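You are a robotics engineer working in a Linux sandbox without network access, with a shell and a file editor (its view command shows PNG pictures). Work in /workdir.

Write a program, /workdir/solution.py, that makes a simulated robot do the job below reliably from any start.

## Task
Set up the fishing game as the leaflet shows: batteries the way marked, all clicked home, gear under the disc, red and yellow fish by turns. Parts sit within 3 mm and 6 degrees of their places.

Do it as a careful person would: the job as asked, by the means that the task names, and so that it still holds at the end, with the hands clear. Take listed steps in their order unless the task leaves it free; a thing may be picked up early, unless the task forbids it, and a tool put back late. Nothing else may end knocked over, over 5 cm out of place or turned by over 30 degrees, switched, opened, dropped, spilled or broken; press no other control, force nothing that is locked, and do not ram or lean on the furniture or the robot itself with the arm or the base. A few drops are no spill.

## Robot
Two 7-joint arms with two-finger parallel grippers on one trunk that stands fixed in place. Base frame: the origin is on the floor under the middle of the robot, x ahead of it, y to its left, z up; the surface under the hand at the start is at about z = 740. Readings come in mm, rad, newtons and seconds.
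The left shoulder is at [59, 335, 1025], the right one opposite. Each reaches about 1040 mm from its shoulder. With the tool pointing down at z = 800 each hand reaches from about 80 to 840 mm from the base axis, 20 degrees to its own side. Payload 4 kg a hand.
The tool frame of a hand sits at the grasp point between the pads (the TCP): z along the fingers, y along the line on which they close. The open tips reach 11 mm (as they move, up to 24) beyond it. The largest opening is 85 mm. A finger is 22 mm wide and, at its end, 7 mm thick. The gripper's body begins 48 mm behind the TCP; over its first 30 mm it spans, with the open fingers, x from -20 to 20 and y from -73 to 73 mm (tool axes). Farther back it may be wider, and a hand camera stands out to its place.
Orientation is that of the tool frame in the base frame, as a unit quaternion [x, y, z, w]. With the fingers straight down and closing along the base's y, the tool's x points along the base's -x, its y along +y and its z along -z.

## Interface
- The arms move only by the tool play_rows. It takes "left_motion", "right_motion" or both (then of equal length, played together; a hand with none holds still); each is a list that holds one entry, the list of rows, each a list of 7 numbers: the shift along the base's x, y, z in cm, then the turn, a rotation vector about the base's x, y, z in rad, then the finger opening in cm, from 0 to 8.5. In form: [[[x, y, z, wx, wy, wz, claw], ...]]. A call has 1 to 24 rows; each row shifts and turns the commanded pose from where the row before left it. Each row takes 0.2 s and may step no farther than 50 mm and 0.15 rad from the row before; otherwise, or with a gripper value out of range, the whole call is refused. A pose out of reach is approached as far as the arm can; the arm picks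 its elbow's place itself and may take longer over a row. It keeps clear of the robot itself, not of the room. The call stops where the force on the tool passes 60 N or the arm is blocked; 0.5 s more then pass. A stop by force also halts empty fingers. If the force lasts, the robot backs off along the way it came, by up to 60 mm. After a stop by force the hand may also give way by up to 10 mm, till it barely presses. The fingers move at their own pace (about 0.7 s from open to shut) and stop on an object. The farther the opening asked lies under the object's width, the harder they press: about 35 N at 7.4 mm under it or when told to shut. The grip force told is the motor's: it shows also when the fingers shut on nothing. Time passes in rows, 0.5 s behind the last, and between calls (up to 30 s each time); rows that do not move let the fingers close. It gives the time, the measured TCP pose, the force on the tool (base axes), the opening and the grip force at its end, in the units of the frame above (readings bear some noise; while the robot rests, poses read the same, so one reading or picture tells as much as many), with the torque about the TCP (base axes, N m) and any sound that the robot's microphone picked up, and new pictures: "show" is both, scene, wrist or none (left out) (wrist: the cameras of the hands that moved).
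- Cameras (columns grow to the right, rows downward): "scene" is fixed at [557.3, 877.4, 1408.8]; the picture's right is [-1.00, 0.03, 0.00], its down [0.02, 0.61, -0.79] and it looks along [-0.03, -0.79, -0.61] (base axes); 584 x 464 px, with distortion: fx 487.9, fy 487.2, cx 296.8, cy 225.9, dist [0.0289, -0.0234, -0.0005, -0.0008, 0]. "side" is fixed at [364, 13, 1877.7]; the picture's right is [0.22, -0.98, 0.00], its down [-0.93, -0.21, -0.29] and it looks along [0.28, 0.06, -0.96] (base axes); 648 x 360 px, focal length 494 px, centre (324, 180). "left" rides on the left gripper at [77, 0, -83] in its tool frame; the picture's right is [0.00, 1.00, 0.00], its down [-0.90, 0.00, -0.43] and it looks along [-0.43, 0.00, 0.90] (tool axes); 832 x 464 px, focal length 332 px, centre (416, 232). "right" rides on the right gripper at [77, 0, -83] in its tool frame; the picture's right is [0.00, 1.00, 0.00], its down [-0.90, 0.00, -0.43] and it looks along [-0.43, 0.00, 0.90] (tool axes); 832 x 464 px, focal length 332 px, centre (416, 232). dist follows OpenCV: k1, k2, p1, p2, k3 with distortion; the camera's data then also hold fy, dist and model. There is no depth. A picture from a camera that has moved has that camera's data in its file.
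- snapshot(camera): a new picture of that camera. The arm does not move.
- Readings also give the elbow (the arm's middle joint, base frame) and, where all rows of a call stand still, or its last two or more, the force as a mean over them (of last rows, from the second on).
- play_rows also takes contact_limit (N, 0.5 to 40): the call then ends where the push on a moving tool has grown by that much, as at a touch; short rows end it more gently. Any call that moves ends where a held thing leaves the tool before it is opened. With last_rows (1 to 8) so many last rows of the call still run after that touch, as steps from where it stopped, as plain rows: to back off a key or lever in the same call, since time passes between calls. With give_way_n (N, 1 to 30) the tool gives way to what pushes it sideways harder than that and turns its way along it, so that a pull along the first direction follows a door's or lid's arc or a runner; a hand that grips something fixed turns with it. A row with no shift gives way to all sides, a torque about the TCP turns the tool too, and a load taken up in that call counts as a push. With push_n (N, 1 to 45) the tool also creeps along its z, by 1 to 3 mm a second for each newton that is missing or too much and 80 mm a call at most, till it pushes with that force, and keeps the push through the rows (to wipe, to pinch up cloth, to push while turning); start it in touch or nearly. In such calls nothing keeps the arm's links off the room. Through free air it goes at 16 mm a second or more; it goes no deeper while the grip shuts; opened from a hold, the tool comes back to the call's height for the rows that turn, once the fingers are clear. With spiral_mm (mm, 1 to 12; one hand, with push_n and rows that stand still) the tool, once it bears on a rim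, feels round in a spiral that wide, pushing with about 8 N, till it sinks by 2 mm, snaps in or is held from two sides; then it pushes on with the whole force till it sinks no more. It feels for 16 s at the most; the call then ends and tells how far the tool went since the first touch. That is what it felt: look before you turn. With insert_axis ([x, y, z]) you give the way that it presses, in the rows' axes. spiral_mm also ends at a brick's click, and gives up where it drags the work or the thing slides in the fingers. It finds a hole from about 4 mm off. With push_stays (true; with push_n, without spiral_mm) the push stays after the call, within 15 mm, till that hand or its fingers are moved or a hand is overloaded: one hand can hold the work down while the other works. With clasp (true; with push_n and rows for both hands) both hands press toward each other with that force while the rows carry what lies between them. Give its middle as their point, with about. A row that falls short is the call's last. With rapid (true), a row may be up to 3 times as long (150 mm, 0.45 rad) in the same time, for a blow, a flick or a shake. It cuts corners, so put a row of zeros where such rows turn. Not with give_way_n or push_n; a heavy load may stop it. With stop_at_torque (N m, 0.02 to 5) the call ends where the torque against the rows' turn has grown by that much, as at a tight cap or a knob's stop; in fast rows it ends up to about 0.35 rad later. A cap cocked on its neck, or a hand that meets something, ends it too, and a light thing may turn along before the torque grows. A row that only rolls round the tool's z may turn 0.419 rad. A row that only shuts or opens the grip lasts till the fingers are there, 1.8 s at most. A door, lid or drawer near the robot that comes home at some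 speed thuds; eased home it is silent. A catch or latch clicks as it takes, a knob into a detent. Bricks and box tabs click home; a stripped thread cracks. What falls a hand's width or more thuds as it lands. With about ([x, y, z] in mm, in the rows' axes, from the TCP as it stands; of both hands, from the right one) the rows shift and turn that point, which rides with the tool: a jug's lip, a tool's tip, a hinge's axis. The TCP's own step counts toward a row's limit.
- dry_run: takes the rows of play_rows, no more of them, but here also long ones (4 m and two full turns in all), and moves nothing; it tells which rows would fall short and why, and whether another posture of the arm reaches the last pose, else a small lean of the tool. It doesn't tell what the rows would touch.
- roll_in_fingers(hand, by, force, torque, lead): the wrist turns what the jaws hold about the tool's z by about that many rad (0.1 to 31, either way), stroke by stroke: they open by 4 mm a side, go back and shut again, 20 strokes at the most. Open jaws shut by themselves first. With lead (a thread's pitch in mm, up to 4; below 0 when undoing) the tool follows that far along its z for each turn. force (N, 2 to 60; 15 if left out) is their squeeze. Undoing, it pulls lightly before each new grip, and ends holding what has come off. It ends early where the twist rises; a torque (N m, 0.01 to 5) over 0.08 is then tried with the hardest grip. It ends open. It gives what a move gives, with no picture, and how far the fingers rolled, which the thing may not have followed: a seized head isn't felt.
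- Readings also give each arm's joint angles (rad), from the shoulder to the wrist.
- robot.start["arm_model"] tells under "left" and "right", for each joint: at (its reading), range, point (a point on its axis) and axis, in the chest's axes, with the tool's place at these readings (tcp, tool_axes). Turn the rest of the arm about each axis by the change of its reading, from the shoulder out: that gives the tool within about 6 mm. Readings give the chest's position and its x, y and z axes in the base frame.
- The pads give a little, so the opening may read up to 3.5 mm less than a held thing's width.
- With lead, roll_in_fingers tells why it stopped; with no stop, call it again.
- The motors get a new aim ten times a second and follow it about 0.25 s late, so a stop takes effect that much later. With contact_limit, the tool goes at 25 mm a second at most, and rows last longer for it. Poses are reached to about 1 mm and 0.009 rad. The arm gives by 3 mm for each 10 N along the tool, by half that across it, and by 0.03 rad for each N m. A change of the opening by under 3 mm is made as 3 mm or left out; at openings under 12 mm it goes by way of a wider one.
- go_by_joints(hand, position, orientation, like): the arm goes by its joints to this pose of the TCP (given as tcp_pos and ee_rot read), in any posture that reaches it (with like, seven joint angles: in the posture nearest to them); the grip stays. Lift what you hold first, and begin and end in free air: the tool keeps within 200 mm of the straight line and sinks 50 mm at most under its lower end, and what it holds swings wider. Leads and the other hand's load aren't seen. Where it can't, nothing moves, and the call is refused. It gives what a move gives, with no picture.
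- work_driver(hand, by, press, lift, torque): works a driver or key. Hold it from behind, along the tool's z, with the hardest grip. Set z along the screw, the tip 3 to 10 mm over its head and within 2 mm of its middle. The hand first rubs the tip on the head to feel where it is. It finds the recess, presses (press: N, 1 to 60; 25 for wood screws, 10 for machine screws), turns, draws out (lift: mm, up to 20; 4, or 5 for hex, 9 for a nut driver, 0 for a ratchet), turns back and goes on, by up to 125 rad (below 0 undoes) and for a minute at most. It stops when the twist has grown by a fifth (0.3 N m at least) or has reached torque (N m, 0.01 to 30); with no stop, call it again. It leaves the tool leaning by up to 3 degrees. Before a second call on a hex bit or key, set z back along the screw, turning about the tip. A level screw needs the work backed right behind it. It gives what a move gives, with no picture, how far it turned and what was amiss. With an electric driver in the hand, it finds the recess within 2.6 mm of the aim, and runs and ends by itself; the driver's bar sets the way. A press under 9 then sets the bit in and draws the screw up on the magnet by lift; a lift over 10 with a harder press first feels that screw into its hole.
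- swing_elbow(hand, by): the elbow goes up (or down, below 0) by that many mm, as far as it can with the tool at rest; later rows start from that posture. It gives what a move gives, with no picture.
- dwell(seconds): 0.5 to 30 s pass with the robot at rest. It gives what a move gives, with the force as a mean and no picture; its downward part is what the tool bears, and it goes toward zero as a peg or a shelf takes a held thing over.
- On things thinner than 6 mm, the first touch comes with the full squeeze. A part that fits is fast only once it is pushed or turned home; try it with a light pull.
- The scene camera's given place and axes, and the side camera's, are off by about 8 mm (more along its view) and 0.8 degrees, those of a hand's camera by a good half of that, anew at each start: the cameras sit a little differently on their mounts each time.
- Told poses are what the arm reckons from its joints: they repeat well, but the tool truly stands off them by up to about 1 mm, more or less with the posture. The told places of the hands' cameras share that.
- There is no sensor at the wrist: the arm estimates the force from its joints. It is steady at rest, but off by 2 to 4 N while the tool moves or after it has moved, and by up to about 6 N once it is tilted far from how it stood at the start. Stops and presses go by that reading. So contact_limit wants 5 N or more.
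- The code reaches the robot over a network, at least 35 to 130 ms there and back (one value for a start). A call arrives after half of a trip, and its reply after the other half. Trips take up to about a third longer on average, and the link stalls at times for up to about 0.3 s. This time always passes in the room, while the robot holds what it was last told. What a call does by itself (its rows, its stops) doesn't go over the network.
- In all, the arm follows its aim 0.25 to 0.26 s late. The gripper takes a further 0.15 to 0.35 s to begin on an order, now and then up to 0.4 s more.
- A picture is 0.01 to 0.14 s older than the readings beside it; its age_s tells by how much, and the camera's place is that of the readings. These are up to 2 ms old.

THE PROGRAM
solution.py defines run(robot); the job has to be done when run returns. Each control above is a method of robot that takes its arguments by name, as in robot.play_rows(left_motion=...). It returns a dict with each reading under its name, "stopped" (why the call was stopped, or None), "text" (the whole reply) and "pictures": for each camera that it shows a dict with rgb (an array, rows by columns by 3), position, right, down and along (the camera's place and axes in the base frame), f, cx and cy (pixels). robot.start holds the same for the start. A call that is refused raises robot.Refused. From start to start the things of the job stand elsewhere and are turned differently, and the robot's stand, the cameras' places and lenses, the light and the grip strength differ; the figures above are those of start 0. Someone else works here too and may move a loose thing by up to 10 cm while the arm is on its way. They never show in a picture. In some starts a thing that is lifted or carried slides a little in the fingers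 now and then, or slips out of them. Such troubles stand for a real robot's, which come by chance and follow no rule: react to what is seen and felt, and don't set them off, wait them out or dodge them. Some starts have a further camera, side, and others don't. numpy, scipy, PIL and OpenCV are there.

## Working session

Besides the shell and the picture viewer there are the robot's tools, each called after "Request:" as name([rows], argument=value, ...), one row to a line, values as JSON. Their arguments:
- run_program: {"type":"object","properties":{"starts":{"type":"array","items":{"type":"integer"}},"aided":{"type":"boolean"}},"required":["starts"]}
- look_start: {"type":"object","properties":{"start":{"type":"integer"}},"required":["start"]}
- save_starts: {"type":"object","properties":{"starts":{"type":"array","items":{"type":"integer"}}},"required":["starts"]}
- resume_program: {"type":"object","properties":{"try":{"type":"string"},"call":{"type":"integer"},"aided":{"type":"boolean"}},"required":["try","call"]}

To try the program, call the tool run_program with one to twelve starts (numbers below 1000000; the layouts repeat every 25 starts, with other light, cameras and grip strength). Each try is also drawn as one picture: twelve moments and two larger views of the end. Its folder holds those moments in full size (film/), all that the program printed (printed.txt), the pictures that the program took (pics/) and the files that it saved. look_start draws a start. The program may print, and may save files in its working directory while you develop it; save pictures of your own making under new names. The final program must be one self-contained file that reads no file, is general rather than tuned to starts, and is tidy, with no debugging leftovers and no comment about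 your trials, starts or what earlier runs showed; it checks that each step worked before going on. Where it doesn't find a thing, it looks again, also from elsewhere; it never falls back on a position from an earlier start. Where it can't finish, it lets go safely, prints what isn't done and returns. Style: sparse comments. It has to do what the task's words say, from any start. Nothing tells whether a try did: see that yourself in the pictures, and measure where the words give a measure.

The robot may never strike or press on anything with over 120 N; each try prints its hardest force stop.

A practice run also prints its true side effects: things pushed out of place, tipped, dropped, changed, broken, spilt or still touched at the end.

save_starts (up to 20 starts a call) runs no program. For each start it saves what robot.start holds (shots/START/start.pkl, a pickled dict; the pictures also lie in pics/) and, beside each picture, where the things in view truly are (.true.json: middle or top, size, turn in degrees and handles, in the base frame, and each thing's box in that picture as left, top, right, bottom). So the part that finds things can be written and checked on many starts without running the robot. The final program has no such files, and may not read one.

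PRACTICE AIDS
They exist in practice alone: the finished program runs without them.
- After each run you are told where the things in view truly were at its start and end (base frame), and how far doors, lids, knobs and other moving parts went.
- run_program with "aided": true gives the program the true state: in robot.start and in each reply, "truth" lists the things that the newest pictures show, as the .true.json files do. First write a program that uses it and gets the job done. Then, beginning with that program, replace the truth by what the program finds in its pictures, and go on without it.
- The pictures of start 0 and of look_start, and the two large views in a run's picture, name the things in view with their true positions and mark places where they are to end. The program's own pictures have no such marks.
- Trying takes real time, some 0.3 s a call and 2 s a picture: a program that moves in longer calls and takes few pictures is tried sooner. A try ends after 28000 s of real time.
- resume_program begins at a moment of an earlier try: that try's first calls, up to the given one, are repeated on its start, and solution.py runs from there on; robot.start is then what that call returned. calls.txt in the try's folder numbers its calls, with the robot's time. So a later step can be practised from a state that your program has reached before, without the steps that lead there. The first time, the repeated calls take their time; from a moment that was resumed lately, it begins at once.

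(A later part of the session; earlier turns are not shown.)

```bash
cd /workdir && cat src/40_arm.py src/50_plan.py
```

```text
# ---------------------------------------------------------------- arms

UPPER_ARM, FOREARM, HAND = 420.8, 314.3, 309.5


class Trouble(Exception):
    """A step did not go as planned."""


class Missing(Exception):
    """The job cannot go on."""


class Arm:
    def __init__(self, robot, name):
        self.robot, self.name = robot, name
        self.side = 1 if name == "left" else -1
        start = robot.start
        self.shoulder = np.add(start["chest position"], [59, 335 * self.side, 0])
        self.clicked = False
        self.read(start)
        self.aim = self.pose
        self.opening = min(self.width, 85)
        self.camera = Camera()
        self.usual_joints = self.joints
        self.home = pointing_down((420, 510 * self.side, 980), 90 * self.side)

    def read(self, reply):
        def value(key):
            return np.array(reply[f"{self.name}_{key}"], float)
        self.pose = frame(value("tcp_pos"), Rotation.from_quat(value("ee_rot")).as_matrix())
        self.force, self.width = value("contact_force"), float(value("width"))
        self.joints, self.elbow = np.degrees(value("joint angles")), value("elbow")
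        self.clicked |= any(line.startswith("heard") and ("snap" in line or "click" in line)
                            for line in reply.get("text", "").split("\n"))
        self.reply = reply

    def order(self, control, **arguments):
        try:
            self.read(getattr(self.robot, control)(**arguments))
        except self.robot.Refused as refusal:
            self.aim = self.pose
            raise Trouble(f"the {self.name} arm refused a move") from refusal

    def picture(self):
        return self.camera, self.reply["pictures"][self.name]["rgb"], self.pose, self.width

    def posture(self, pose):
        """Stretch, the three wrist angles and the elbow's place, with the elbow at its highest."""
        line = pose[:3, 3] - HAND * pose[:3, 2] - self.shoulder
        stretch = norm(line)
        along = min((UPPER_ARM ** 2 - FOREARM ** 2 + stretch ** 2) / (2 * stretch), UPPER_ARM)
        hinge = unit(np.cross(Z, line))
        elbow = along * unit(line) + np.sqrt(UPPER_ARM ** 2 - along ** 2) * np.cross(unit(line), hinge)
        forearm = unit(line - elbow)
        bend = unit(np.cross(forearm, pose[:3, 2]))
        return (stretch, angle_about(hinge, bend, forearm), angle_between(forearm, pose[:3, 2]),
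                angle_about(bend, -pose[:3, 1], pose[:3, 2]), self.shoulder + elbow)

    def shoulder_lean(self, pose):
        """How far the upper arm leans toward the wrist; the shoulder flips over where it leans back."""
        upper = unit(self.posture(pose)[4] - self.shoulder)
        return 90 - angle_between(upper, (pose[:3, 3] - HAND * pose[:3, 2] - self.shoulder) * (1, 1, 0))

    def strain(self, pose, limit=1):
        """0 for an easy pose, more near the joints' ends, infinite beyond them."""
        stretch, twist, bend, roll, _ = self.posture(pose)
        near = np.array([(stretch - 685) / 40, (300 - stretch) / 45, (abs(twist) - 45) / 35,
                         (bend - 95) / 17, (32 - bend) / 20, (abs(roll) - 140) / 25])
        if near.max() > limit or self.shoulder_lean(pose) < 11 / limit ** 2:
            return np.inf
        return float((np.maximum(near, 0) ** 2).sum())

    def eased(self, pose):
        """The pose, leaning just enough for the wrist to be neither too far nor too near."""
        axis = unit(np.cross(pose[:3, 3] - self.shoulder, Z))
        for _ in range(40):
            stretch, _, bend, _, _ = self.posture(pose)
            way = 1 if stretch > 726 or bend > 113 else -1 if self.shoulder_lean(pose) < 10 else 0
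            if not way:
                break
            pose = turned_about(pose, way * axis, pose[:3, 3])
        return pose

    def split(self, pose):
        """The tool's lean, the wrist's bearing from the shoulder and the tool's yaw against it."""
        lean = swing(-Z, pose[:3, 2])
        bearing = heading(pose[:3, 3] - HAND * pose[:3, 2] - self.shoulder)
        return lean, bearing, wrap(heading(turn(-lean) @ pose[:3, 0]) - bearing)

    def path(self, goals, step=40):
        """Poses, one a row, through the goals; the wrist turns the way that its last joint allows."""
        poses, start = [], self.aim
        lean, bearing, yaw = self.split(start)
        joint = -self.side * (self.joints[6] + self.joints[4] * np.cos(np.radians(self.joints[5])))
        yaw = bearing + joint + wrap(yaw - joint)
        for goal in goals:
            new_lean, bearing, new_yaw = self.split(goal)
            if norm(turn_of(goal[:3, :3] @ start[:3, :3].T)) < 10 and norm(goal[:2, 3] - start[:2, 3]) < 30:
                new_yaw = yaw + wrap(bearing + new_yaw - yaw)
            else:
                roll = -self.posture(goal)[3]
                new_yaw = bearing + roll + wrap(new_yaw - roll)
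            shift = goal[:3, 3] - start[:3, 3]
            rows = int(max(norm(shift) / step, np.hypot(new_yaw - yaw, norm(new_lean - lean)) / 7.5)) + 1
            for part in np.arange(1, rows + 1) / rows:
                upright = pointing_down(start[:3, 3] + part * shift, yaw + part * (new_yaw - yaw) + 180)
                poses.append(turned_about(upright, lean + part * (new_lean - lean), upright[:3, 3]))
            start, lean, yaw = goal, new_lean, new_yaw
        return poses

    def play(self, poses, show="none", **options):
        """Plays the poses as rows and tells whether they all ran."""
        for done in range(0, len(poses), 24):
            rows = []
            for pose in poses[done:done + 24]:
                spin = np.radians(turn_of(pose[:3, :3] @ self.aim[:3, :3].T))
                row = [*(pose[:3, 3] - self.aim[:3, 3]) / 10, *spin, self.opening / 10]
                rows.append([round(float(value), 5) for value in row])
                self.aim = pose
            options[f"{self.name}_motion"] = [rows]
            self.order("play_rows", show=show if done + 24 >= len(poses) else "none", **options)
            if self.reply["stopped"] or "out of reach" in self.reply["text"]:
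                self.aim = self.pose
                return False
        return True

    def move(self, *goals, step=40, rest=0, **options):
        poses = self.path(goals, step)
        done = self.play(poses + poses[-1:] * rest, **options)
        if done and norm(self.force) < 6:
            lag = self.pose[:3, 3] - self.aim[:3, 3]
            spin = turn_of(self.pose[:3, :3] @ self.aim[:3, :3].T)
            share = 1 if norm(lag) > 2 or norm(spin) > 1.2 else 0.3
            self.aim = frame(self.aim[:3, 3] + share * lag, turn(share * spin) @ self.aim[:3, :3])
        return done

    def set_fingers(self, opening, **options):
        self.opening = float(np.clip(opening, 0, 85))
        return self.play([self.aim] * 3, **options)

    def raise_elbow(self):
        if norm(self.elbow - self.posture(self.pose)[4]) > 110:
            self.order("swing_elbow", hand=self.name, by=200)

    @property
    def flipped(self):
        return max(abs(self.joints[[0, 2, 4]])) > 115 or self.joints[5] < 0

    def unwind(self):
        orientation = Rotation.from_matrix(self.pose[:3, :3]).as_quat()
        self.order("go_by_joints", hand=self.name, position=self.pose[:3, 3].tolist(), orientation=orientation.tolist(),
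                   like=np.radians(self.usual_joints).tolist())
        self.aim = self.pose


# ---------------------------------------------------------------- planning

HOVER = 55
HANDY = np.array([520, 0, TABLE])
PITCHES = (0, 10, -10, 20, -20, 30, -30, 40, 50, 60)


@dataclass(eq=False)
class Seat:
    """Where a part goes. It enters from depth above; free is the cost of any other turn about its z."""
    kind: Kind
    carrier: Thing
    place: np.ndarray
    depth: float = 0
    free: float = 0
    clicks: bool = False
    release: float = 0
    proud: float = 0
    part: Thing = None
    home: bool = False

    @property
    def pose(self):
        return self.carrier.pose @ self.place if self.carrier else self.place

    @property
    def play(self):
        """By how much a part may stop short and yet not stand on a rim."""
        return 8 if not self.carrier else 6 if self.kind in (RED_FISH, YELLOW_FISH, ROD) else 3.5

    def goals(self, hold):
        """Cost and pose of each way to let go of a part that has the pose hold in the hand."""
        spins = [(0, spin) for spin in range(0, 360, self.kind.period)]
        level = 90 - heading(hold[1])
        if abs(self.place[2, 2]) < 0.5:
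            spins = [(0, level), (0, level + 180)] if self.kind.round else spins
        elif self.free < np.inf:
            spins += [(self.free, level + spin) for spin in range(0, 360, 20)]
        pose = shifted(self.pose, self.release * Z)
        return [(cost, pose @ flat(0, 0, 0, spin)) for cost, spin in spins]


@dataclass
class Plan:
    cost: float = np.inf
    arm: Arm = None
    thing: Thing = None
    hold: np.ndarray = None
    width: float = 0
    seat: Seat = None
    goal: np.ndarray = None


def cheapest(plans):
    return min(plans, key=lambda plan: plan.cost, default=Plan())


def gape(width):
    return min(round(width + 13), 85)


def grasps(thing):
    """Cost, the thing's pose in the hand and the width of each way to take hold of it."""
    up, angles = thing.pose[2, :3], np.arange(0, 360, 15)
    if abs(up[2]) < 0.97:
        angles = heading(up) + np.r_[angles, -10, -5, 5, 10, 170, 175, 185, 190]
    for point, directions, width, depth, cost in thing.kind.grips:
        for across in directions or [np.r_[polar(1, angle), 0] for angle in angles]:
            roll, rise = abs(across @ up), unit(up - across * (across @ up))
            for pitch in PITCHES if roll < 0.55 else ():
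                along = turn(across * pitch) @ -rise
                axes = np.column_stack([np.cross(across, along), across, along])
                tool = frame(point - axes @ (np.clip(-pitch / 6, -4, 4), 0, tip_reach(width) - depth), axes)
                lowest = ((apply(tool, fingers(width)[0]) - point) @ rise).min()
                yield (cost + 5 * roll + abs(pitch) / 40 + (pitch / 40) ** 2,
                       inverse(shifted(tool, -rise * (lowest + depth))), width)


def top_of(kind, pose):
    skin = apply(pose, kind.skin)
    middle = skin[:, :2].mean(0)
    return np.r_[middle, skin[norm(skin[:, :2] - middle) < 8, 2].max()]


def fits_hand(kind, hold, width):
    x, y, z = apply(hold, kind.skin[::3]).T
    squeezed = (abs(x) < 11.5) & (z < tip_reach(width) - 3) & (abs(y) > width / 2 + 1.5)
    return not (squeezed | (abs(x) < 26) & (z < -44) | (z < -72)).any()


class Planner:
    def __init__(self, scene, arms):
        self.scene, self.arms = scene, arms
        self.failed = []

    def has_room(self, arm, tool):
        return all(norm(other.home[:2, 3] - tool[:2, 3]) > 270 for other in self.arms if other is not arm)

    def cost(self, arm, tool, opening, relief, load=np.zeros((0, 3))):
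        """What it costs the arm to come down to a pose and to leave it upward."""
        limit, tip_room, wrist_room = (1, 0, 4) if self.scene.held else (0.92, 2, 8)
        cost = arm.strain(tool, limit)
        if cost == np.inf or not self.has_room(arm, tool):
            return np.inf
        tips, wrist = apply(tool, np.vstack(fingers(opening))), apply(tool, WRIST)
        if (relief.overlap(tips, tip_room) > 1 - tip_room / 2 or relief.overlap(wrist, wrist_room) > 4 - wrist_room
                or wrist[:, 1].min() < min(-668, tool[1, 3] - 88) + wrist_room):
            return np.inf
        cost += sum(price for points, margin, price in
                    ((tips, 5, 1), (tips, 10, 0.2), (wrist, 14, 1.5), (wrist, 20, 0.5), (wrist, 30, 0.2))
                    if relief.overlap(points, margin) > 0)
        cost += sum(3 for other, pose in self.failed if other is arm and norm(pose[:2, 3] - tool[:2, 3]) < 15
                    and norm(turn_of(pose[:3, :3] @ tool[:3, :3].T)) < 25)
        rise = max(relief.overlap(np.vstack([tips, wrist, apply(tool, load)]), 20) + 10, HOVER)
        return cost + 0.5 * min(arm.strain(shifted(tool, rise * Z)), 4 if self.scene.held else np.inf)

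    def placing(self, arm, thing, hold, width, seat, relief, limit=np.inf):
        best = Plan(limit)
        load = apply(hold, thing.kind.hull)
        for cost, goal in seat.goals(hold):
            tool = goal @ inverse(hold)
            cost += norm(turn_of(tool[:3, :3] @ hold[:3, :3] @ thing.pose[:3, :3].T)) / 900
            cost += (angle_between(tool[:3, 2], -Z) / 50) ** 4
            if seat.kind is DISC and seat.carrier:
                cost += max(-tool[:3, 0] @ seat.carrier.pose[:3, 0], 0) * 2
            if cost < best.cost and tool[2, 2] < -0.35:
                cost += self.cost(arm, tool, round(width + 4), relief, load)
                best = cheapest([best, Plan(cost, arm, thing, hold, width, seat, goal)])
        return best if best.arm else Plan()

    def transfer(self, thing, seats, relief):
        """The cheapest way to take the thing to one of the seats, which come with a cost."""
        picks = []
        for cost, hold, width in grasps(thing):
            tool = thing.pose @ inverse(hold)
            for arm in self.arms:
                way = norm(tool[:2, 3] - arm.pose[:2, 3]) + 2 * norm(turn_of(tool[:3, :3] @ arm.pose[:3, :3].T))
                picks.append((cost + min(way / 100, 0.4) + way / 5000, arm, hold, width, tool))
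        best = Plan()
        for cost, arm, hold, width, tool in sorted(picks, key=first):
            if cost < best.cost:
                cost += self.cost(arm, tool, gape(width), relief, apply(hold, thing.kind.hull))
            if cost < best.cost and fits_hand(thing.kind, hold, width):
                for extra, seat in seats:
                    plan = self.placing(arm, thing, hold, width, seat, relief, best.cost - cost - extra)
                    plan.cost += cost + extra
                    best = cheapest([best, plan])
        return best

    def touching(self, top, yaw, relief, way=0 * X):
        """Cost, arm and pose for shut fingers, best lengthwise along yaw, that touch a point and go some way."""
        best = (np.inf, None, None)
        for arm, aside, pitch in product(self.arms, range(0, 360, 15), PITCHES):
            tool = pointing_down(top, yaw + aside) @ frame(axes=turn(Y * pitch))
            tool = tool @ frame((8.2 * np.sign(pitch), 0, -tip_reach(0)))
            cost = abs(pitch) / 20 + abs(wrap(aside, 180)) / 90 + 0.5 * (norm(arm.pose[:3, 3] - top) > 200)
            cost += norm(turn_of(tool[:3, :3] @ arm.pose[:3, :3].T)) / 100
            for shift in spaced(0 * X, way, 30):
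                if cost < best[0]:
                    cost += self.cost(arm, shifted(tool, shift + Z), 0, relief)
            best = min(best, (cost, arm, tool), key=first)
        return best

    def dragging(self, thing):
        """Arm, pose and way for shut fingers that draw a part, by its top or from behind, to a better place."""
        kind, axis, relief = thing.kind, thing.pose[:3, 2], self.scene.relief(thing)
        skin, ways = apply(thing.pose, kind.skin), []
        for angle in heading(axis if abs(axis[2]) < 0.5 else thing.pose[:, 0]) + np.arange(0, 360, 30):
            for length in range(12, 157, 12):
                way = np.r_[polar(length, angle), 0]
                if relief.overlap(skin + way, 0) > 3 or not on_table(thing.middle + 1.5 * way):
                    break
                if length in (24, 60, 108, 156):
                    there = shifted(thing.pose, way)
                    cost = self.transfer(Thing(kind, there), [(0, Seat(kind, None, there))], relief).cost
                    crowding = np.mean([relief.heights(skin + way, room) > skin[:, 2] + 3 for room in (14, 30)])
                    remote = norm(thing.middle + way - HANDY) / 50
                    ways.append((min(cost, 12) + 3 * crowding + remote + length / 100, way))
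        for _, way in sorted(ways, key=first):
            roll = (way - axis * (axis @ way)) * (kind.round and abs(axis[2]) < 0.5)
            arm = None
            if norm(roll) < 25:
                top, rise = top_of(kind, thing.pose) - roll / 4, -1.5
                _, arm, tool = self.touching(top, heading(way), relief, way)
            if not arm and norm(roll) > 0.8 * norm(way):
                behind, rise = unit(way) * (6 + np.ptp(skin[:, 2])), 6
                foot = np.r_[(skin.mean(0) - behind)[:2], skin[:, 2].min() + 1]
                way = way + behind / 2
                _, arm, tool = self.touching(foot, heading(way), relief, way)
            if arm:
                return arm, tool, way + rise * Z
        raise Trouble(f"no hand can get at the {kind.name}")

    def spots(self, thing, rest, relief):
        """A few seats on the bare table, with their costs, within easy reach and well away from other things."""
        places = box(380, 720, -400, 400, TABLE, TABLE, 15)
        room = int(thing.kind.radius) + 12
        costs = (np.where(relief.heights(places, room) > TABLE, np.inf, 0)
                 + (relief.heights(places, room + 24) > TABLE) + 2 * (relief.heights(places, 120) > TABLE + 90)
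                 + norm(places - HANDY) / 300 + norm(places - thing.middle) / 1000)
        yaws = [0] if thing.kind.round and abs(rest[2, 2]) > 0.9 else range(0, 360, 45)
        seats = []
        while len(seats) < max(3 * len(yaws), 4) and costs.min() < np.inf:
            place = places[costs.argmin()]
            seats += [(costs.min(), Seat(thing.kind, None, thing.kind.resting(turn(Z * yaw) @ rest, place, TABLE)))
                      for yaw in yaws]
            costs[norm(places - place) < 130] = np.inf
        return seats

    def choose(self, things, seat):
        """A plan that takes one of the things to the seat, or first to a better spot on the table."""
        reliefs = {thing: self.scene.relief(thing) for thing in things}
        best = cheapest(self.transfer(thing, [(0, seat)], reliefs[thing]) for thing in things)
        for thing, relief in reliefs.items():
            onward = [(0, seat)]
            for rank, rest in enumerate(thing.kind.rests):
                if best.cost > 6 + 8 * rank:
                    spots = [(cost + 3 + min(self.transfer(Thing(thing.kind, spot.pose), onward, relief).cost,
                                             25 + 10 * rank), spot) for cost, spot in self.spots(thing, rest, relief)]
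                    spots.sort(key=first)
                    onward += spots[:3]
                    best = cheapest([best, self.transfer(thing, spots, relief)])
        return best

    def clearing(self, thing):
        """A plan that takes a loose neighbour of the thing away from it."""
        near = [other for other in self.scene.things if other.kind.grips and not other.carrier
                and 0 < norm((other.middle - thing.middle)[:2]) < thing.kind.radius + other.kind.radius + 25]
        plans = []
        for other in near:
            relief = self.scene.relief(other)
            spots = self.spots(other, turn(other.kind.righting(other.pose[:3, :3])) @ other.pose[:3, :3], relief)
            plans.append(self.transfer(other, [(cost + norm(other.middle - thing.middle) / 10, spot) for cost, spot in spots
                                               if norm(spot.pose[:3, 3] - thing.middle) > 170], relief))
        return cheapest(plans)

    def routes(self, start, end, radius):
        """Turning points for a carried part, best first: its way should be short, low and over the bare table."""
        relief, corners = self.scene.relief(), np.vstack([(start + end) / 2, box(380, 700, -480, 480, 0, 0, 40)])
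        along, costs = np.linspace(0, 1, 25)[:, None, None], 0
        for tip in (start, end):
            points = (corners + along * (tip - corners)).reshape(-1, 3)
            heights = relief.heights(points, int(radius) + 35) - TABLE
            near = relief.heights(points, int(radius) + 65) > TABLE + 5
            costs += norm((tip - corners)[:, :2]) * (1 + heights / 40 + (heights > 5) + near).reshape(25, -1).mean(0)
        return corners[np.argsort(costs)]
```

```bash
cd /workdir && sed -n 1,260p src/60_job.py
```

```text
# ---------------------------------------------------------------- the job

def close_to(a, b, distance, angle):
    return norm(a[:3, 3] - b[:3, 3]) < distance and norm(turn_of(a[:3, :3] @ b[:3, :3].T)) < angle


class Job:
    def __init__(self, robot):
        self.arms = [Arm(robot, "left"), Arm(robot, "right")]
        self.scene = Scene()
        self.planner = Planner(self.scene, self.arms)
        self.arm, self.seats = self.arms[1], []
        self.view = self.first_hold = self.lost = None

    # ---- moving and looking

    def go(self, *poses, look=False, **options):
        if look:
            options.update(rest=2, show="wrist")
        if not self.arm.move(*poses, **options):
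            self.check_hold()
            self.planner.failed.append((self.arm, poses[-1]))
            raise Trouble(f"the {self.arm.name} arm stopped short")
        self.check_hold()
        if look:
            self.view = View(*self.arm.picture())
            if self.scene.held:
                self.see_held()
            self.scene.notice(self.view)

    def check_hold(self):
        if self.scene.held and self.arm.width < self.arm.opening + 2:
            self.lost, self.scene.held = self.scene.held, None
            self.lost.attach(None)
            self.scene.things.remove(self.lost)
            raise Trouble(f"the {self.lost.kind.name} has slipped out of the fingers")

    def way_to(self, goal):
        """Poses that lead to the goal, with a part in the hand by way of a detour if that is the safer."""
        arm, held = self.arm, self.scene.held
        if held and norm(goal[:2, 3] - arm.aim[:2, 3]) > 80:
            start, end = (apply(pose @ held.place, held.kind.middle) for pose in (arm.aim, goal))
            radius = norm((apply(held.pose, held.kind.hull) - held.middle)[:, :2]).max()
            for corner in self.planner.routes(start, end, radius)[:15]:
                out, back = norm((corner - start)[:2]), norm((end - corner)[:2])
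                poses = arm.path([goal], 29 * norm((end - start)[:2]) / (out + back))
                aside = (corner - (back * start + out * end) / (out + back)) * (1, 1, 0)
                parts = np.interp(np.linspace(0, out + back, len(poses) + 1), (0, out, out + back), (0, 1, 0))
                poses = [shifted(pose, part * aside) for pose, part in zip(poses, parts[1:])]
                if all(self.planner.has_room(arm, pose) and arm.strain(arm.eased(pose), 1.1) < np.inf for pose in poses):
                    return poses
        return arm.path([goal], 29)

    def travel(self, goal, look=True):
        """Goes to the goal, or to a pose above it, over all that is near the way or may be moved there."""
        arm, relief = self.arm, self.scene.relief()
        movable = Relief([thing for thing in self.scene.things
                          if thing.kind.grips and not thing.carrier and thing.middle[2] < TABLE + 40])
        body = np.vstack([WRIST[::2], *fingers(round(arm.opening))])
        if self.scene.held:
            body = np.vstack([body, apply(self.scene.held.place, self.scene.held.kind.hull)])
        poses = [arm.aim] + self.way_to(goal)
        for _ in range(2):
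            overlaps = [max(relief.overlap(apply(pose, body), 30), movable.overlap(apply(pose, body), 100))
                        for pose in poses]
            needs = np.array(poses)[:, 2, 3] + np.maximum(np.add(overlaps, 18), 0)
            tops = np.minimum(np.maximum.accumulate(needs), np.maximum.accumulate(needs[::-1])[::-1])
            poses = [arm.eased(shifted(pose, (top - pose[2, 3]) * Z))
                     for pose, top in zip(poses, maximum_filter1d(tops, 5))]
        self.go(*self.column(arm.aim, poses[0][2, 3]), *poses, look=look)
        arm.raise_elbow()

    def column(self, foot, top):
        """Poses straight up from the foot to the height top."""
        return [self.arm.eased(shifted(foot, rise * Z)) for rise in spaced(0, top - foot[2, 3], 35)]

    def come_down(self, goal):
        poses = self.column(goal, self.arm.aim[2, 3])[::-1]
        self.go(*poses[:-1] or poses, rest=2)
        self.go(poses[-1], step=10, look=True, contact_limit=12)

    def over(self, goal):
        """Whether the hand is in the column over the goal."""
        return close_to(self.arm.eased(shifted(goal, (self.arm.aim[2, 3] - goal[2, 3]) * Z)), self.arm.aim, 8, 12)

    def mend_posture(self):
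        arm, here = self.arm, self.arm.aim
        if arm.flipped:
            with suppress(Trouble):
                self.travel(pointing_down((430, 320 * arm.side, 1040), 0), look=False)
            arm.unwind()
            self.travel(arm.eased(pointing_down(here[:3, 3], 0)), look=False)

    def use(self, arm):
        if arm is not self.arm:
            self.travel(self.arm.home, look=False)
            self.arm = arm

    def look_at(self, place, yaw, height=200):
        """A look at a place on the table; the yaw counts from the shoulder's bearing."""
        if not self.scene.held:
            self.use(min(self.arms, key=lambda arm: norm(place - arm.shoulder[:2]) - 130 * (arm is self.arm)))
        away = place - self.arm.shoulder[:2]
        place = self.arm.shoulder[:2] + unit(away) * np.clip(norm(away), 330, 760)
        place[1] = np.clip(place[1], -480 if self.arm.side < 0 else -220, 480 if self.arm.side > 0 else 220)
        self.travel(self.arm.eased(pointing_down((*place, TABLE + height), heading(away) + self.arm.side * yaw)))

    def look_around(self, place):
        for yaw in (180, 70, 290):
            self.look_at(place[:2], yaw, 160)
            yield self.view

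    def searching(self, kind):
        """Looks near the hand, then all over the table, at last closely and from several sides."""
        here = self.arm.pose[:2, 3]
        spots = sorted((np.array((x, y)) for x in (420, 720) for y in (-430, -140, 140, 430)),
                       key=lambda spot: norm(spot - here))
        if kind is BASE:
            yield self.look_at(self.scene.base.middle[:2], 180, 250)
        for place, yaw in [(here, 180), (here, 70), (here, 290)] + [(spot, 180) for spot in spots]:
            yield self.look_at(place, yaw, 250)
        for place in spots:
            yield self.seek(kind, place, self.scene.things[:]) if kind.grips else self.look_at(place, 70, 250)

    def find(self, kind):
        for _ in chain([None], self.searching(kind)):
            if self.scene.loose(kind):
                return self.scene.loose(kind)
        raise Missing(f"no {kind.name} is to be seen")

    def seek(self, kind, place, known):
        self.scene.hunt(kind, place, list(self.look_around(place)), known)

    # ---- first looks

    def snap(self, pose):
        self.go(pose, rest=2, show="wrist")
        return self.arm.picture()

    def calibrate_arm(self, shots):
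        arm = self.arm
        for x, y in ((580, 230), (520, 60), (620, -60), (450, 200)):
            shots.append(self.snap(arm.eased(pointing_down((x, y * arm.side, 1020), -90 * arm.side))))
            view = View(*shots[-1])
            match, base = rough_base(view, BASE, view.clear)
            if match < 0.55:
                continue
            for yaw in (-90 * arm.side, 90 * arm.side):
                away = apply(base, BASE.middle)[:2] - polar(10, yaw) - arm.shoulder[:2]
                place = arm.shoulder[:2] + unit(away) * min(norm(away), 660)
                shots.append(self.snap(pointing_down((*place, 935), yaw)))
            views = [View(*shot) for shot in shots[-3:]]
            match, base = max((rough_base(view, BASE, view.clear) for view in views), key=first)
            calibrate(arm.camera, views, base)
            if arm.camera.calibrated:
                return
        raise Missing("the base is not to be seen")

    def survey(self):
        shots = [arm.picture() for arm in self.arms]
        for shot in shots:
            View(*shot)
        for self.arm in self.arms:
            shots.append(self.snap(pointing_down((580, 360 * self.arm.side, 1020), 90 * self.arm.side)))
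        self.go(self.arm.home)
        for self.arm in self.arms:
            self.calibrate_arm(shots)
            if self.arm is self.arms[0]:
                self.go(self.arm.home)
        views = [View(*shot) for shot in shots]
        self.scene.things += find_leaflet(views)
        for view in views:
            self.scene.notice(view)

    def read_mark(self, y):
        """The heading, on the base, of the red plus end of the battery that is drawn in a bay."""
        base = self.scene.base
        for yaw in (None, 180, 90, 270):
            self.find(BASE)
            if yaw:
                self.look_at(apply(base.pose, (132, y, 0))[:2], yaw, 170)
                self.find(BASE)
            ends = [apply(base.pose, box(x - 4, x + 4, y - 5, y + 5, 20, 20, 1)) for x in (140, 124)]
            outer, inner = ((sample(base.view.tones, np.round(base.view.project(end))) & RED > 0).mean() for end in ends)
            if abs(outer - inner) > 0.3:
                return 0 if outer > inner else 180
        raise Missing("the marks in the battery bays cannot be read")

    # ---- taking

    def see_held(self):
        """Measures how the part lies between the fingers, or how it has slid since it was taken."""
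        thing, view = self.scene.held, self.view
        axes, clear = view.tool[:3, :3], self.scene.clear_for(view, thing)
        sights = [(view, thing.kind.pieces, clear, 1)]
        if self.first_hold:
            thing.place = slid(thing.kind, *self.first_hold, view)
        else:
            thing.refit(sights, (3, 0.3, 0.2, 0.3, 0.3, 0.5), (10, 4, 2), axes)
            if thing.kind.marks is not None:
                thing.spin(view, clear)
                thing.refit(sights, (1, 0.3, 0.1, 0.1, 0.1, 3), (3, 2), axes)
            self.first_hold = thing.place, view
        del view.depth[thing]

    def approach(self, seat):
        """Brings a hand over a part for the seat, till a close look bears the plan out."""
        thing = None
        for _ in range(12):
            self.find(BASE)
            things = self.find(seat.kind)
            things = [stray for stray in self.scene.in_the_way(BASE, self.scene.base.pose) if stray in things] or things
            plan = self.planner.choose([thing] if thing in things else things, seat)
            if not plan.arm:
                plan = self.planner.clearing(things[0])
            if not plan.arm:
                self.drag(things[0])
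                continue
            thing = plan.thing
            hover = shifted(thing.pose @ inverse(plan.hold), HOVER * Z)
            self.use(plan.arm)
            self.arm.opening = gape(plan.width)
            if not self.over(hover):
                self.travel(hover)
            elif abs(self.arm.aim[2, 3] - hover[2, 3]) > 15:
                self.come_down(hover)
            elif thing.view is self.view:
                return plan
            else:
                self.planner.failed.append((self.arm, hover))
        raise Trouble(f"no hand can take the {seat.kind.name}")

    def touch(self, arm, tool, thing, force, rise=0):
        """Brings the shut fingers down on a part that stands up to rise above the pose; gives how high they end."""
        self.use(arm)
        arm.opening, planned = 0, thing.pose
        if not self.over(tool):
            self.travel(shifted(tool, HOVER * Z))
            tool = shifted(tool, thing.middle - apply(planned, thing.kind.middle))
            if thing not in self.scene.things or not self.over(tool):
                raise Trouble(f"the {thing.kind.name} has moved")
        self.go(*self.column(shifted(tool, (rise + 7) * Z), arm.aim[2, 3])[::-1], step=12, rest=3)
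        arm.move(shifted(tool, -(6 + 0.7 * force) * Z), step=min(force / 5, 2.5), contact_limit=force)
        return arm.pose[2, 3] - tool[2, 3]

    def drag(self, thing):
        if thing.view is not self.view or not thing.sights:
            self.look_at(thing.middle[:2], 180, 160)
        arm, tool, way = self.planner.dragging(thing)
        self.touch(arm, tool, thing, 5)
        arm.move(shifted(arm.aim, way * Z), shifted(arm.aim, way), step=5, rest=2, contact_limit=20)
        self.go(shifted(arm.aim, 15 * Z), step=5)
        thing.pose, thing.sights = shifted(thing.pose, (arm.pose - tool)[:3, 3] * (1, 1, 0)), []
        arm.opening = 50
        self.travel(arm.eased(shifted(arm.aim, HOVER * Z)))

    def take(self, plan):
        arm, thing = self.arm, plan.thing
        tool = thing.pose @ inverse(plan.hold)
        self.go(shifted(tool, (arm.aim[2, 3] - tool[2, 3]) * Z), shifted(tool, 35 * Z), step=20, rest=2)
```

```bash
cd /workdir && sed -n 261,520p src/60_job.py; cat dev/debug.py
```

```text
        self.lost = thing
        touched = not arm.move(tool, step=5, rest=2, contact_limit=8, show="wrist")
        view = View(*arm.picture())
        if touched and arm.pose[2, 3] > tool[2, 3] + 2.5:
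            self.planner.failed.append((arm, tool))
            raise Trouble(f"the fingers met something above the {thing.kind.name}")
        if view.edges(thing.kind.pieces, thing.pose, self.scene.clear_for(view, thing), 10)[3] < 0.25:
            raise Trouble(f"the {thing.kind.name} is not between the fingers")
        if touched:
            self.go(shifted(arm.aim, 1.5 * Z))
        arm.set_fingers(plan.width - 9)
        if abs(arm.width - plan.width) > 3:
            self.planner.failed.append((arm, tool))
            arm.set_fingers(gape(plan.width))
            raise Trouble(f"the fingers did not close on the {thing.kind.name}")
        thing.attach(arm)
        thing.place[1, 3] = plan.hold[1, 3]
        self.scene.held, arm.clicked = thing, False
        self.first_hold = self.lost = None
        self.go(arm.aim, look=True)
        self.go(shifted(arm.aim, 36 * Z), step=9)

    # ---- putting

    def line_up(self, plan):
        """Brings the held part over its seat; gives the plan as the last close look has it."""
        seat, thing, arm = plan.seat, plan.thing, self.arm
        for _ in range(8):
            self.find(BASE)
            relief = self.scene.relief()
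            plan = self.planner.placing(arm, thing, thing.place, plan.width, seat, relief)
            if not plan.arm or self.scene.in_the_way(thing.kind, plan.goal):
                break
            hover = shifted(plan.goal @ inverse(thing.place), (seat.depth + 14) * Z)
            if not self.over(hover):
                self.travel(hover)
            elif abs(arm.aim[2, 3] - hover[2, 3]) > 8:
                self.come_down(hover)
            elif not seat.carrier or seat.carrier.view is self.view:
                return plan
            else:
                self.planner.failed.append((arm, hover))
        raise Trouble(f"the {seat.kind.name} cannot be lined up as it is held")

    def put(self, plan):
        """Lowers the part into its seat and lets go; where it stands on a rim, tries again beside."""
        arm, seat, thing = self.arm, plan.seat, plan.thing
        for offset in (0 * X, 0 * X, X, -X, Y, -Y) if seat.carrier else [0 * X]:
            plan = self.line_up(plan)
            tool = plan.goal @ inverse(thing.place)
            tool = shifted(tool, 1.3 * turn(Z * heading(tool[:3, 0])) @ offset)
            entry = shifted(tool, (seat.depth + 4) * Z)
            self.go(shifted(tool, (arm.aim[2, 3] - tool[2, 3]) * Z), entry, step=8, rest=2)
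            arm.aim = arm.pose
            arm.move(entry, entry, shifted(tool, (0 if seat.release else -4) * Z), step=2.5, rest=1, contact_limit=7)
            self.check_hold()
            short = arm.pose[2, 3] - tool[2, 3]
            self.short = short  # dbg
            if short < seat.play:
                break
            self.go(shifted(tool, (seat.depth + 14) * Z), step=8, look=True)
        else:
            self.planner.failed.append((arm, tool))
            raise Trouble(f"the {seat.kind.name} does not go in")
        if seat.carrier and seat.carrier.kind is DISC:
            self.true_up(seat.carrier)
        self.let_go()
        if seat.carrier:
            self.enter(seat, thing)
        self.go(shifted(arm.aim, 15 * Z), step=5)
        self.go(shifted(tool, HOVER * Z), step=15, look=True)

    def true_up(self, disc):
        """Turns the disc back to its place by the fish that the hand holds in it."""
        for _ in range(3):
            if abs(heading(disc.place[:, 0])) > 1.2:
                back = np.clip(-heading(disc.place[:, 0]), -4, 4)
                self.go(turned_about(self.arm.aim, back * Z, disc.middle), step=1.5, look=True)

    def enter(self, seat, thing):
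        """Notes a part as being in its seat."""
        spin = heading((inverse(seat.pose) @ thing.pose)[:, 0])
        thing.attach(seat.carrier)
        thing.place = shifted(seat.place, seat.proud * Z) @ flat(0, 0, 0, wrap(spin, thing.kind.period) * thing.kind.round)
        self.scene.seated.append(thing)
        seat.part = thing

    def let_go(self):
        self.scene.held.attach(None)
        self.scene.held = None
        self.arm.set_fingers(self.arm.width + (4 if self.arm.width > 13 else 10))

    def in_place(self, seat):
        """Whether the part is in its seat, as seen from here or, in doubt, from other sides."""
        part, expected, doubted = seat.part, seat.part.place, False
        n = 0  # dbg
        for _ in chain([self.view], self.look_around(part.middle)):
            n += 1  # dbg
            self.find(BASE)
            found = self.scene.follow(self.view, part)
            off = norm(apply(part.place, part.kind.middle) - apply(expected, part.kind.middle))
            part.place = expected
            self.off = n, found, round(float(off), 1)  # dbg
            if found and off < (3.5 if part.kind.radius < 40 else 7):
                return True
            doubted |= found is not None
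        return not doubted

    def press(self, seat, force):
        """Presses the part with shut fingers; tells whether it went down to its place."""
        relief = self.scene.relief(seat.part)
        _, arm, tool = self.planner.touching(top_of(seat.kind, seat.pose), heading(seat.carrier.pose[:, 0]), relief)
        if not arm:
            raise Trouble(f"no hand can press the {seat.kind.name}")
        arm.clicked = False
        down = self.touch(arm, tool, seat.part, force, seat.proud) < 2.5
        self.short = arm.pose[2, 3] - tool[2, 3]  # dbg
        self.go(shifted(arm.aim, 20 * Z), step=10)
        if down:
            seat.part.place[2, 3] = seat.place[2, 3]
        arm.opening = 40
        self.go(shifted(arm.aim, (HOVER - 20) * Z), look=True)
        return down

    def click_home(self, seat):
        return self.press(seat, 22) and self.arm.clicked or self.press(seat, 32)

    # ---- troubles

    def set_down(self):
        """Puts what the hand holds on the table or, failing that, on whatever is under it."""
        arm, thing, relief = self.arm, self.scene.held, self.scene.relief()
        plans = []
        for rank, rest in enumerate(thing.kind.rests):
            for cost, spot in self.planner.spots(thing, rest, relief):
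                plans.append(self.planner.placing(arm, thing, thing.place, arm.width, spot, relief))
                plans[-1].cost += cost + 5 * rank
        with suppress(Trouble):
            if cheapest(plans).arm:
                self.put(cheapest(plans))
        if self.scene.held:
            arm.move(shifted(arm.aim, (TABLE - arm.aim[2, 3]) * Z), step=4, contact_limit=7)
            self.let_go()
            self.lost = thing

    def recover(self, seat):
        """Frees the hand, and looks for a part that is not where it was thought to be."""
        if self.scene.held:
            self.set_down()
        self.travel(self.arm.eased(shifted(self.arm.aim, max(TABLE + 170 - self.arm.aim[2, 3], 0) * Z)), look=False)
        self.arm.opening = 70
        self.mend_posture()
        lost, self.lost = self.lost, None
        known = [thing for thing in self.scene.things if thing is not lost]
        for thing in self.scene.things:
            thing.sights = []
        self.travel(self.arm.aim)
        if not lost:
            return
        over_seat = self.scene.loose(BASE) and norm((lost.middle - apply(seat.pose, seat.kind.middle))[:2]) < 15
        if over_seat and lost.kind not in (GEAR, DISC):
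            self.scene.things = [thing for thing in self.scene.things if thing in known] + [lost]
            self.enter(seat, lost)
        else:
            self.seek(lost.kind, lost.middle, known)

    def unseat(self, seat):
        """Gives up a part that does not sit as it should, and finds out how it lies."""
        part, seat.part, seat.home = seat.part, None, False
        self.scene.seated.remove(part)
        self.scene.things = [thing for thing in self.scene.things if thing is not part]
        print(f"The {part.kind.name} does not sit in its place.")
        self.seek(part.kind, part.middle, self.scene.things[:])

    # ---- the steps

    def fill(self, seat):
        if not seat.part:
            plan = self.approach(seat)
            self.take(plan)
            self.put(plan)
            seat.home = bool(seat.part) and seat.clicks and self.arm.clicked
        if seat.part and not seat.home:
            seat.home = self.in_place(seat) and (not seat.clicks or self.click_home(seat))
            if not seat.home:
                self.unseat(seat)
        return seat.home

    def fit_part(self, seat):
        upset = False
        for _ in range(12):
            try:
                if upset:
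                    self.recover(seat)
                    upset = False
                if self.fill(seat):
                    return
            except Trouble as trouble:
                upset = True
                print(f"Trying again: {trouble}.")
        raise Missing(f"the {seat.kind.name} could not be fitted")

    def lay_out(self):
        """The leaflet's steps, in its order."""
        base = self.scene.base
        for y, release in ((15, 9.3), (-15, 14)):
            place = flat(132, y, 32.8, self.read_mark(y)) @ frame((-0.7, 0, 0), ON_SIDE)
            self.seats.append(Seat(BATTERY, base, place, 8, clicks=True, release=release, proud=9))
        self.seats += [Seat(COVER, base, flat(132, 0, 28), 18, np.inf, clicks=True),
                       Seat(GEAR, base, flat(58, 0, 20), 11, np.inf),
                       Seat(DISC, base, flat(0, 0, 23), 42, np.inf),
                       Seat(CAP, base, flat(0, 0, 64), 9, clicks=True),
                       *[Seat(RED_FISH, None, flat(*at, 12), 15, 0.8) for at in POCKETS[::2]],
                       *[Seat(YELLOW_FISH, None, flat(*at, 12), 15, 0.8) for at in POCKETS[1::2]],
                       *[Seat(ROD, base, flat(*at, 20), 30, 0.8) for at in SOCKETS]]

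    def assemble(self):
        self.survey()
        self.lay_out()
        for _ in range(3):
            for seat in self.seats:
                if not seat.carrier:
                    seat.carrier, = [thing for thing in self.scene.seated if thing.kind is DISC]
                self.fit_part(seat)
            self.look_at(self.scene.base.middle[:2], 180, 190)
            for seat in self.seats:
                if seat.kind in (RED_FISH, YELLOW_FISH, ROD) and seat.part and not self.in_place(seat):
                    self.unseat(seat)
            if all(seat.home for seat in self.seats):
                return
        raise Missing("some parts do not stay in their places")

    def stand_clear(self):
        for _ in range(3):
            with suppress(Trouble, Missing):
                if self.scene.held:
                    self.set_down()
                self.travel(self.arm.home, look=False)
                return


def run(robot):
    job = Job(robot)
    try:
        job.assemble()
    except (Missing, Trouble) as problem:
        left = ", ".join(seat.kind.name for seat in job.seats if not seat.home) if job.seats else "all parts"
        print(f"Stopped: {problem}. Not fitted: {left}.")
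    job.stand_clear()


import pickle, time, traceback
_run = run
def run(robot):
    np.set_printoptions(precision=1, suppress=True, linewidth=250)
    LOG = []; out = open('out.txt', 'w'); S = dict(t=0, job=None, truth=None); CALLS = []
    NAMES = {'fishing game base': BASE, 'drive gear': GEAR, 'pond disc': DISC, 'red toy fish': RED_FISH, 'yellow toy fish': YELLOW_FISH, 'toy fishing rod': ROD, 'round battery': BATTERY, 'battery cover': COVER, 'hub cap': CAP, 'parts holder': HOLDER}
    def P(*a): print(f"{S['t']:.0f}s p{len(LOG) - 1} c{len(CALLS)}", *a, file=out, flush=True)
    def pp(T): return f"{T[:3, 3]} yaw {wrap(heading(T[:3, 1]) - 90):.0f} tilt {angle_between(T[:3, 2], Z * np.sign(T[2, 2] + .3)):.0f}"
    def tr(th):
        c = [t for t in S['truth'] or [] if NAMES.get(t['name']) is th.kind]
        if not c: return ''
        t = min(c, key=lambda t: norm(t['centre'] - th.middle)); return f"TRUE d{th.middle - t['centre']} yaw {t['yaw']} tilt {t['tilt']}"
    def pack(r):
        d = {k: v for k, v in r.items() if k not in ('pictures', 'arm_model')}
        d['text'] = '\n'.join(l for l in r.get('text', '').split('\n') if 'heard' in l or 'reach' in l)
        d['pictures'] = {}
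        for n in ('left', 'right'):
            if n in r.get('pictures', {}):
                d['pictures'][n] = len(LOG); S['truth'] = r.get('truth')
                LOG.append(dict(tag=f"{r['time_s']:.0f}s", arm=n, png=cv2.imencode('.png', r['pictures'][n]['rgb'])[1], tool=frame(r[n + '_tcp_pos'], Rotation.from_quat(r[n + '_ee_rot']).as_matrix()), w=r[n + '_width'], truth=r.get('truth')))
        return d
    class R:
        start = robot.start; Refused = robot.Refused
        def __getattr__(s, name):
            def f(**k):
                job = S['job']; key = job and job.arm.name + '_motion'
                if name == 'play_rows' and job and job.scene.held and S.get('drop') is not None and 'contact_limit' not in k:
                    rows = k[key][0]; n = S['drop']; S['drop'] -= len(rows)
                    if n < len(rows):
                        S['drop'] = None
                        wide = min(job.arm.width / 10 + 2.2, 8.5)
                        rows = rows[:n] + [x[:6] + [wide] for x in (rows[n:n + 4] + [[0] * 7] * 6)[:6]]
                        if len(rows) > 24: robot.play_rows(**{key: [rows[:-24]]})
                        robot.play_rows(**{key: [rows[-24:]]}); P('INJECT', job.scene.held.kind.name)
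                        r = robot.play_rows(**{key: [[[0] * 6 + [job.arm.opening / 10]] * 4]}); r['stopped'] = 'injected'; S['t'] = r['time_s']
                        CALLS.extend([(name, k, pack(r))] * (2 + (len(rows) > 24))); return r
                r = getattr(robot, name)(**k); S['t'] = r['time_s']; CALLS.append((name, k, pack(r)))
                if name != 'play_rows': P('   ' + name, np.degrees(r[k['hand'] + '_joint angles']).round())
                if CALLS[-1][2]['text'] and name != 'swing_elbow': P('   TEXT', CALLS[-1][2]['text'][:260])
                if r['stopped'] and 'as was asked' not in r['stopped']: P('   STOP', r['stopped'][:200])
                return r
            return f
    START = pack(robot.start)
    def hook(cls, name, after):
        f = getattr(cls, name)
        def g(s, *a, **k):
            t = time.process_time()
            try: r = f(s, *a, **k)
            except Trouble as e:
                if not hasattr(e, 'told'): e.told = 1; P('TROUBLE in', name, e, pp(S['job'].arm.pose), 'w', S['job'].arm.width)
                raise
            after(s, r, time.process_time() - t, *a); return r
        setattr(cls, name, g)
    hook(Planner, 'choose', lambda s, r, t, *a: P('  plan', a[1].kind.name, f'{r.cost:.1f} ({t:.1f}s)', *([r.arm.name, 'w', r.width, pp(r.thing.pose @ inverse(r.hold)), '->', 'seat' if r.seat.carrier else 'TABLE', pp(r.goal @ inverse(r.hold)), '| thing', pp(r.thing.pose), tr(r.thing)] if r.arm else [pp(x.pose) for x in a[0]])))
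    hook(Job, 'take', lambda s, r, t, *a: P(' took w', s.arm.width))
    hook(Job, 'see_held', lambda s, r, t, *a: P('   held', *(['SLID', apply(s.scene.held.place, s.scene.held.kind.middle) - apply(s.first_hold[0], s.scene.held.kind.middle), turn_of(s.scene.held.place[:3, :3] @ s.first_hold[0][:3, :3].T)[1].round()] if not np.allclose(s.first_hold[0], s.scene.held.place) else []), pp(s.scene.held.pose), tr(s.scene.held)))
    hook(Job, 'line_up', lambda s, r, t, *a: P('  lined', f'{r.cost:.1f}', np.round(getattr(s.scene.base, 'match', 0), 2).tolist(), pp(s.scene.base.pose), tr(s.scene.base)))
    hook(Job, 'put', lambda s, r, t, *a: P(' put', a[0].thing.kind.name, f"short {getattr(s, 'short', 0):.1f}", tr(a[0].thing)))
    hook(Job, 'press', lambda s, r, t, *a: P(' press', r, f"short {getattr(s, 'short', 0):.1f}", tr(a[0].part)))
    hook(Job, 'in_place', lambda s, r, t, *a: P(' in_place', r, a[0].kind.name, s.off))
    hook(Job, 'calibrate_arm', lambda s, r, t, *a: P('calibrated', s.arm.name, s.arm.camera.mount[:3, 3]))
    hook(Planner, 'dragging', lambda s, r, t, *a: P('  DRAG', f'({t:.0f}s)', r[0].name, pp(r[1]), r[2]))
    hook(Scene, 'hunt', lambda s, r, t, *a: P('  HUNT', a[0].name, a[1].round(), f'({t:.0f}s)', *[f"{getattr(x, 'match', '')} askew {x.askew} {pp(x.pose)} {tr(x)}" for x in s.of(a[0]) if x not in a[3]]))
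    for n in ('approach', 'fill', 'recover'): hook(Job, n, lambda *a: None)
    hook(Job, 'fit_part', lambda s, r, t, *a: P('DONE', a[0].kind.name, f'cpu {t:.0f}'))
    rng = np.random.default_rng(int(1000 * sum(robot.start['left_tcp_pos']) + robot.start['pictures']['left']['rgb'].sum()))
    init, line_up = Job.__init__, Job.line_up
    def inited(s, r): init(s, r); S['job'] = s
    def lined(s, plan):
        if plan.seat.carrier and not hasattr(plan.seat, 'tried'):
            plan.seat.tried = 1
            if rng.random() < DROPS.get(plan.seat.kind.name, DROPS.get('*', 0)): S['drop'] = int(rng.uniform(0, len(s.arm.path([plan.goal @ inverse(plan.hold)], 29)) + 4))
        try: return line_up(s, plan)
        finally: S['drop'] = None
    Job.__init__, Job.line_up = inited, lined
    fit_part = Job.fit_part
    def fitted(s, seat):
        if hasattr(seat, 'gave_up'): raise Missing('gave up')
        try: fit_part(s, seat)
        except Missing as e:
            if not DROPS or seat.kind is DISC: raise
            seat.gave_up = 1; P('TROUBLE GAVE UP', e); s.stand_clear()
    Job.fit_part = fitted
    notice = Scene.notice
    def noticed(s, view):
        before = list(s.things); notice(s, view)
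        m = [f"-{t.kind.name}{t.middle.round()}" for t in before if t not in s.things] + [f"+{t.kind.name}{t.middle.round()}t{angle_between(t.pose[:3, 2], Z):.0f}" for t in s.things if t not in before]
        if m: P('   scene', *m)
        for l in LOG:
            if np.allclose(l['tool'], view.tool) and 'things' not in l: l['things'] = [(t.kind.name, t.pose) for t in s.things]; l['mount'] = view.camera.mount; l['gain'] = view.camera.gain
    Scene.notice = noticed
    try: _run(R())
    except Exception: P(traceback.format_exc()); print('CRASH', traceback.format_exc()[-300:])
    finally:
        P('END'); pickle.dump(LOG, open('log.pkl', 'wb')); pickle.dump((START, CALLS), open('calls.pkl', 'wb'))
```

```bash
cd /workdir && cat dev/off.py dev/see.py dev/ed.py dev/story.sh; grep -n "not between" runs/018*/out.txt | cut -c1-200
```

```text
import sys,pickle,glob,time
sys.path.insert(0,'.')
for f in sorted(glob.glob('src/*.py')): exec(compile(open(f).read(),f,'exec'))
np.set_printoptions(precision=2,suppress=True,linewidth=200)
PAL=np.array([[90,90,90],[40,90,150],[255,255,255],[0,0,0],[0,0,255],[200,100,255],[0,230,255],[0,200,0],[200,200,0],[255,60,0],[128,0,128],[160,160,160]],np.uint8)
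def load(run):
    return pickle.load(open(f'runs/{run}/log.pkl','rb'))
def mk(l,cams):
    rgb=cv2.imdecode(l['png'],1);v=View(cams[l['arm']],rgb,l['tool'],l['w']);v.raw=rgb;v.l=l;return v
NAMES={'fishing game base':BASE,'drive gear':GEAR,'pond disc':DISC,'red toy fish':RED_FISH,'yellow toy fish':YELLOW_FISH,'toy fishing rod':ROD,'round battery':BATTERY,'battery cover':COVER,'hub cap':CAP,'parts holder':HOLDER}
def true_pose(t):
    k=NAMES[t['name']];P=flat(*t['centre'][:2],t['foot_top_z'][0],t['yaw'])
    if k is BASE: P=P@flat(-42,0,0)
    if k is ROD: P=P@flat(0,2.5,0)
    if k is BATTERY: P=flat(*t['centre'],t['yaw'])@frame((-1,0,0),ON_SIDE)
    return k,P
def overlay(v,items,sc=2,crop=None,reach=3):
    im=cv2.resize(v.raw,None,fx=sc,fy=sc,interpolation=cv2.INTER_CUBIC)[...,::-1].copy()
    for pieces,pose,*c in items:
        clear=c[0] if c else v.clear
        for p,t in pieces:
            if t==ANY: cv2.polylines(im,[cv2.convexHull(np.round(np.clip((v.project(apply(pose,p))+.5)*sc-.5,-9000,9000)).astype(np.int32))],True,(255,0,255),1)
        for uv,col in((v.outline(pieces,pose,clear)[1],(0,255,0)),(v.edges(pieces,pose,clear,reach)[1],(255,255,255))):
            for p in np.round((uv+.5)*sc-.5).astype(int):
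                if 0<=p[0]<im.shape[1] and 0<=p[1]<im.shape[0]: im[p[1],p[0]]=col
    if crop is not None: im=cv2.getRectSubPix(im,(int(crop[2]*sc),int(crop[3]*sc)),(float(crop[0]*sc),float(crop[1]*sc)))
    return im
def sheet(ims,c=None,out='tmp/a.png'):
    h,w=max(i.shape[0] for i in ims),max(i.shape[1] for i in ims);c=c or max(1,min(len(ims),1750//w))
    ims=[cv2.copyMakeBorder(i,0,h-i.shape[0],0,w-i.shape[1],0) for i in ims]
    while len(ims)%c: ims.append(ims[0]*0)
    cv2.imwrite(out,np.vstack([np.hstack(ims[i:i+c]) for i in range(0,len(ims),c)]))
def cams_for(s):
    cams={}
    for n,(m,g) in pickle.load(open('tmp/cams.pkl','rb'))[s].items(): cams[n]=Camera();cams[n].mount=m
    return cams
def err(th,truth):
    c=[true_pose(t)[1] for t in truth if NAMES.get(t['name']) is th.kind]
    if not c: return None
    P=min(c,key=lambda P:norm(apply(P,th.kind.middle)-th.middle))
    return th.middle-apply(P,th.kind.middle),angle_between(P[:3,2],th.pose[:3,2]),wrap(angle_about(P[:3,0],th.pose[:3,0],P[:3,2]),th.kind.period)
BYNAME={k.name:k for k in KINDS+[BASE,LEAFLET]}
def vw(L,i):
    l=L[i];m=next(x for x in L if x['arm']==l['arm'] and 'mount' in x);c=Camera();c.mount,c.gain=l.get('mount',m['mount']),m['gain']
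    return mk(l,{l['arm']:c})
def tone_im(v):
    im=np.full(SHAPE+(3,),90,np.uint8)
    for b in range(9): im[v.tones>>b&1>0]=PAL[b+1]
    im[(v.tones&RED>0)&(v.tones&PINK>0)]=(255,0,255);im[~v.clear]//=2;return im
def scene_of(l):
    sc=Scene();base=dict(l['things'])['base'];sc.base.pose=base;sc.things.append(sc.base)
    for n,P in sorted(l['things'],key=lambda x:x[0]!='disc'):
        if n=='base': continue
        th=Thing(BYNAME[n],P);sc.things.append(th);q=apply(inverse(base),th.middle)
        if th.kind.grips and -80<q[0]<175 and abs(q[1])<85 and 20<q[2]<(95 if n in('rod','hub cap') else 60):
            th.attach(sc.of(DISC)[0] if 'fish' in n else sc.base);sc.seated.append(th)
    return sc
# see.py run scale crop|- mode(o=overlay,t=tones,r=raw) idx...   (run may be repeated as run:idx)
exec(open('dev/off.py').read())
run,sc,crop,mode=sys.argv[1],float(sys.argv[2]),sys.argv[3],sys.argv[4];crop=[0,0,832,464] if crop=='-' else list(map(int,crop.split(',')))
ims=[];L=load(run)
for a in sys.argv[5:]:
    if ':' in a: run,a=a.split(':');L=load(run)
    i=int(a);v=vw(L,i)
    for m in mode:
        if m=='o':
            im=overlay(v,[([p for p in BYNAME[n].pieces],P) for n,P in v.l.get('things',[]) if n!='leaflet' and apply(inverse(v.pose),P[:3,3])[2]>20 and abs(v.project(P[:3,3])-CENTRE).max()<900],sc)
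        else: im=cv2.resize(tone_im(v) if m=='t' else v.raw[...,::-1],None,fx=sc,fy=sc,interpolation=cv2.INTER_AREA if sc<1 else cv2.INTER_CUBIC)
        x0,y0,x1,y1=[int(c*sc) for c in crop];im=im[y0:y1,x0:x1].copy();cv2.putText(im,f"{run[4:]} {i}",(5,15),0,.5,(0,0,255),1);ims.append(im)
sheet(ims)
def sub(f,*pairs):
    f=__import__('glob').glob(f'src/{f}*')[0];s=open(f).read()
    for p in pairs:
        if len(p)==3:
            a=s.index(p[0]);b=s.index(p[1],a) if p[1] else len(s);s=s[:a]+p[2]+s[b:]
        else:
            assert s.count(p[0])==1,(s.count(p[0]),p[0]);s=s.replace(*p)
    open(f,'w').write(s)
#!/bin/bash
# story.sh run 'from' 'to'
sed -n "/$2/,/$3/p" runs/$1/out.txt | grep -v "   held\|lined\|swing_elbow" | sed 's/TRUE//; s/yaw /y/g; s/tilt /t/g; s/\.[0-9]\([] ]\)/\1/g; s/  */ /g' | cut -c1-200 | awk '/ plan /{last=$0; n++; next} {if(last) print n"x", last; last=""; n=0; print}' | head -${4:-40}
runs/018_start304/out.txt:21:125s p19 c37 TROUBLE in take the battery is not between the fingers [ 464.8 -268.   772.1] yaw 106 tilt 0 w 39.9
runs/018_start313/out.txt:9:85s p12 c19 TROUBLE in take the battery is not between the fingers [ 429.3 -370.7  772.1] yaw 133 tilt 0 w 39.6
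```

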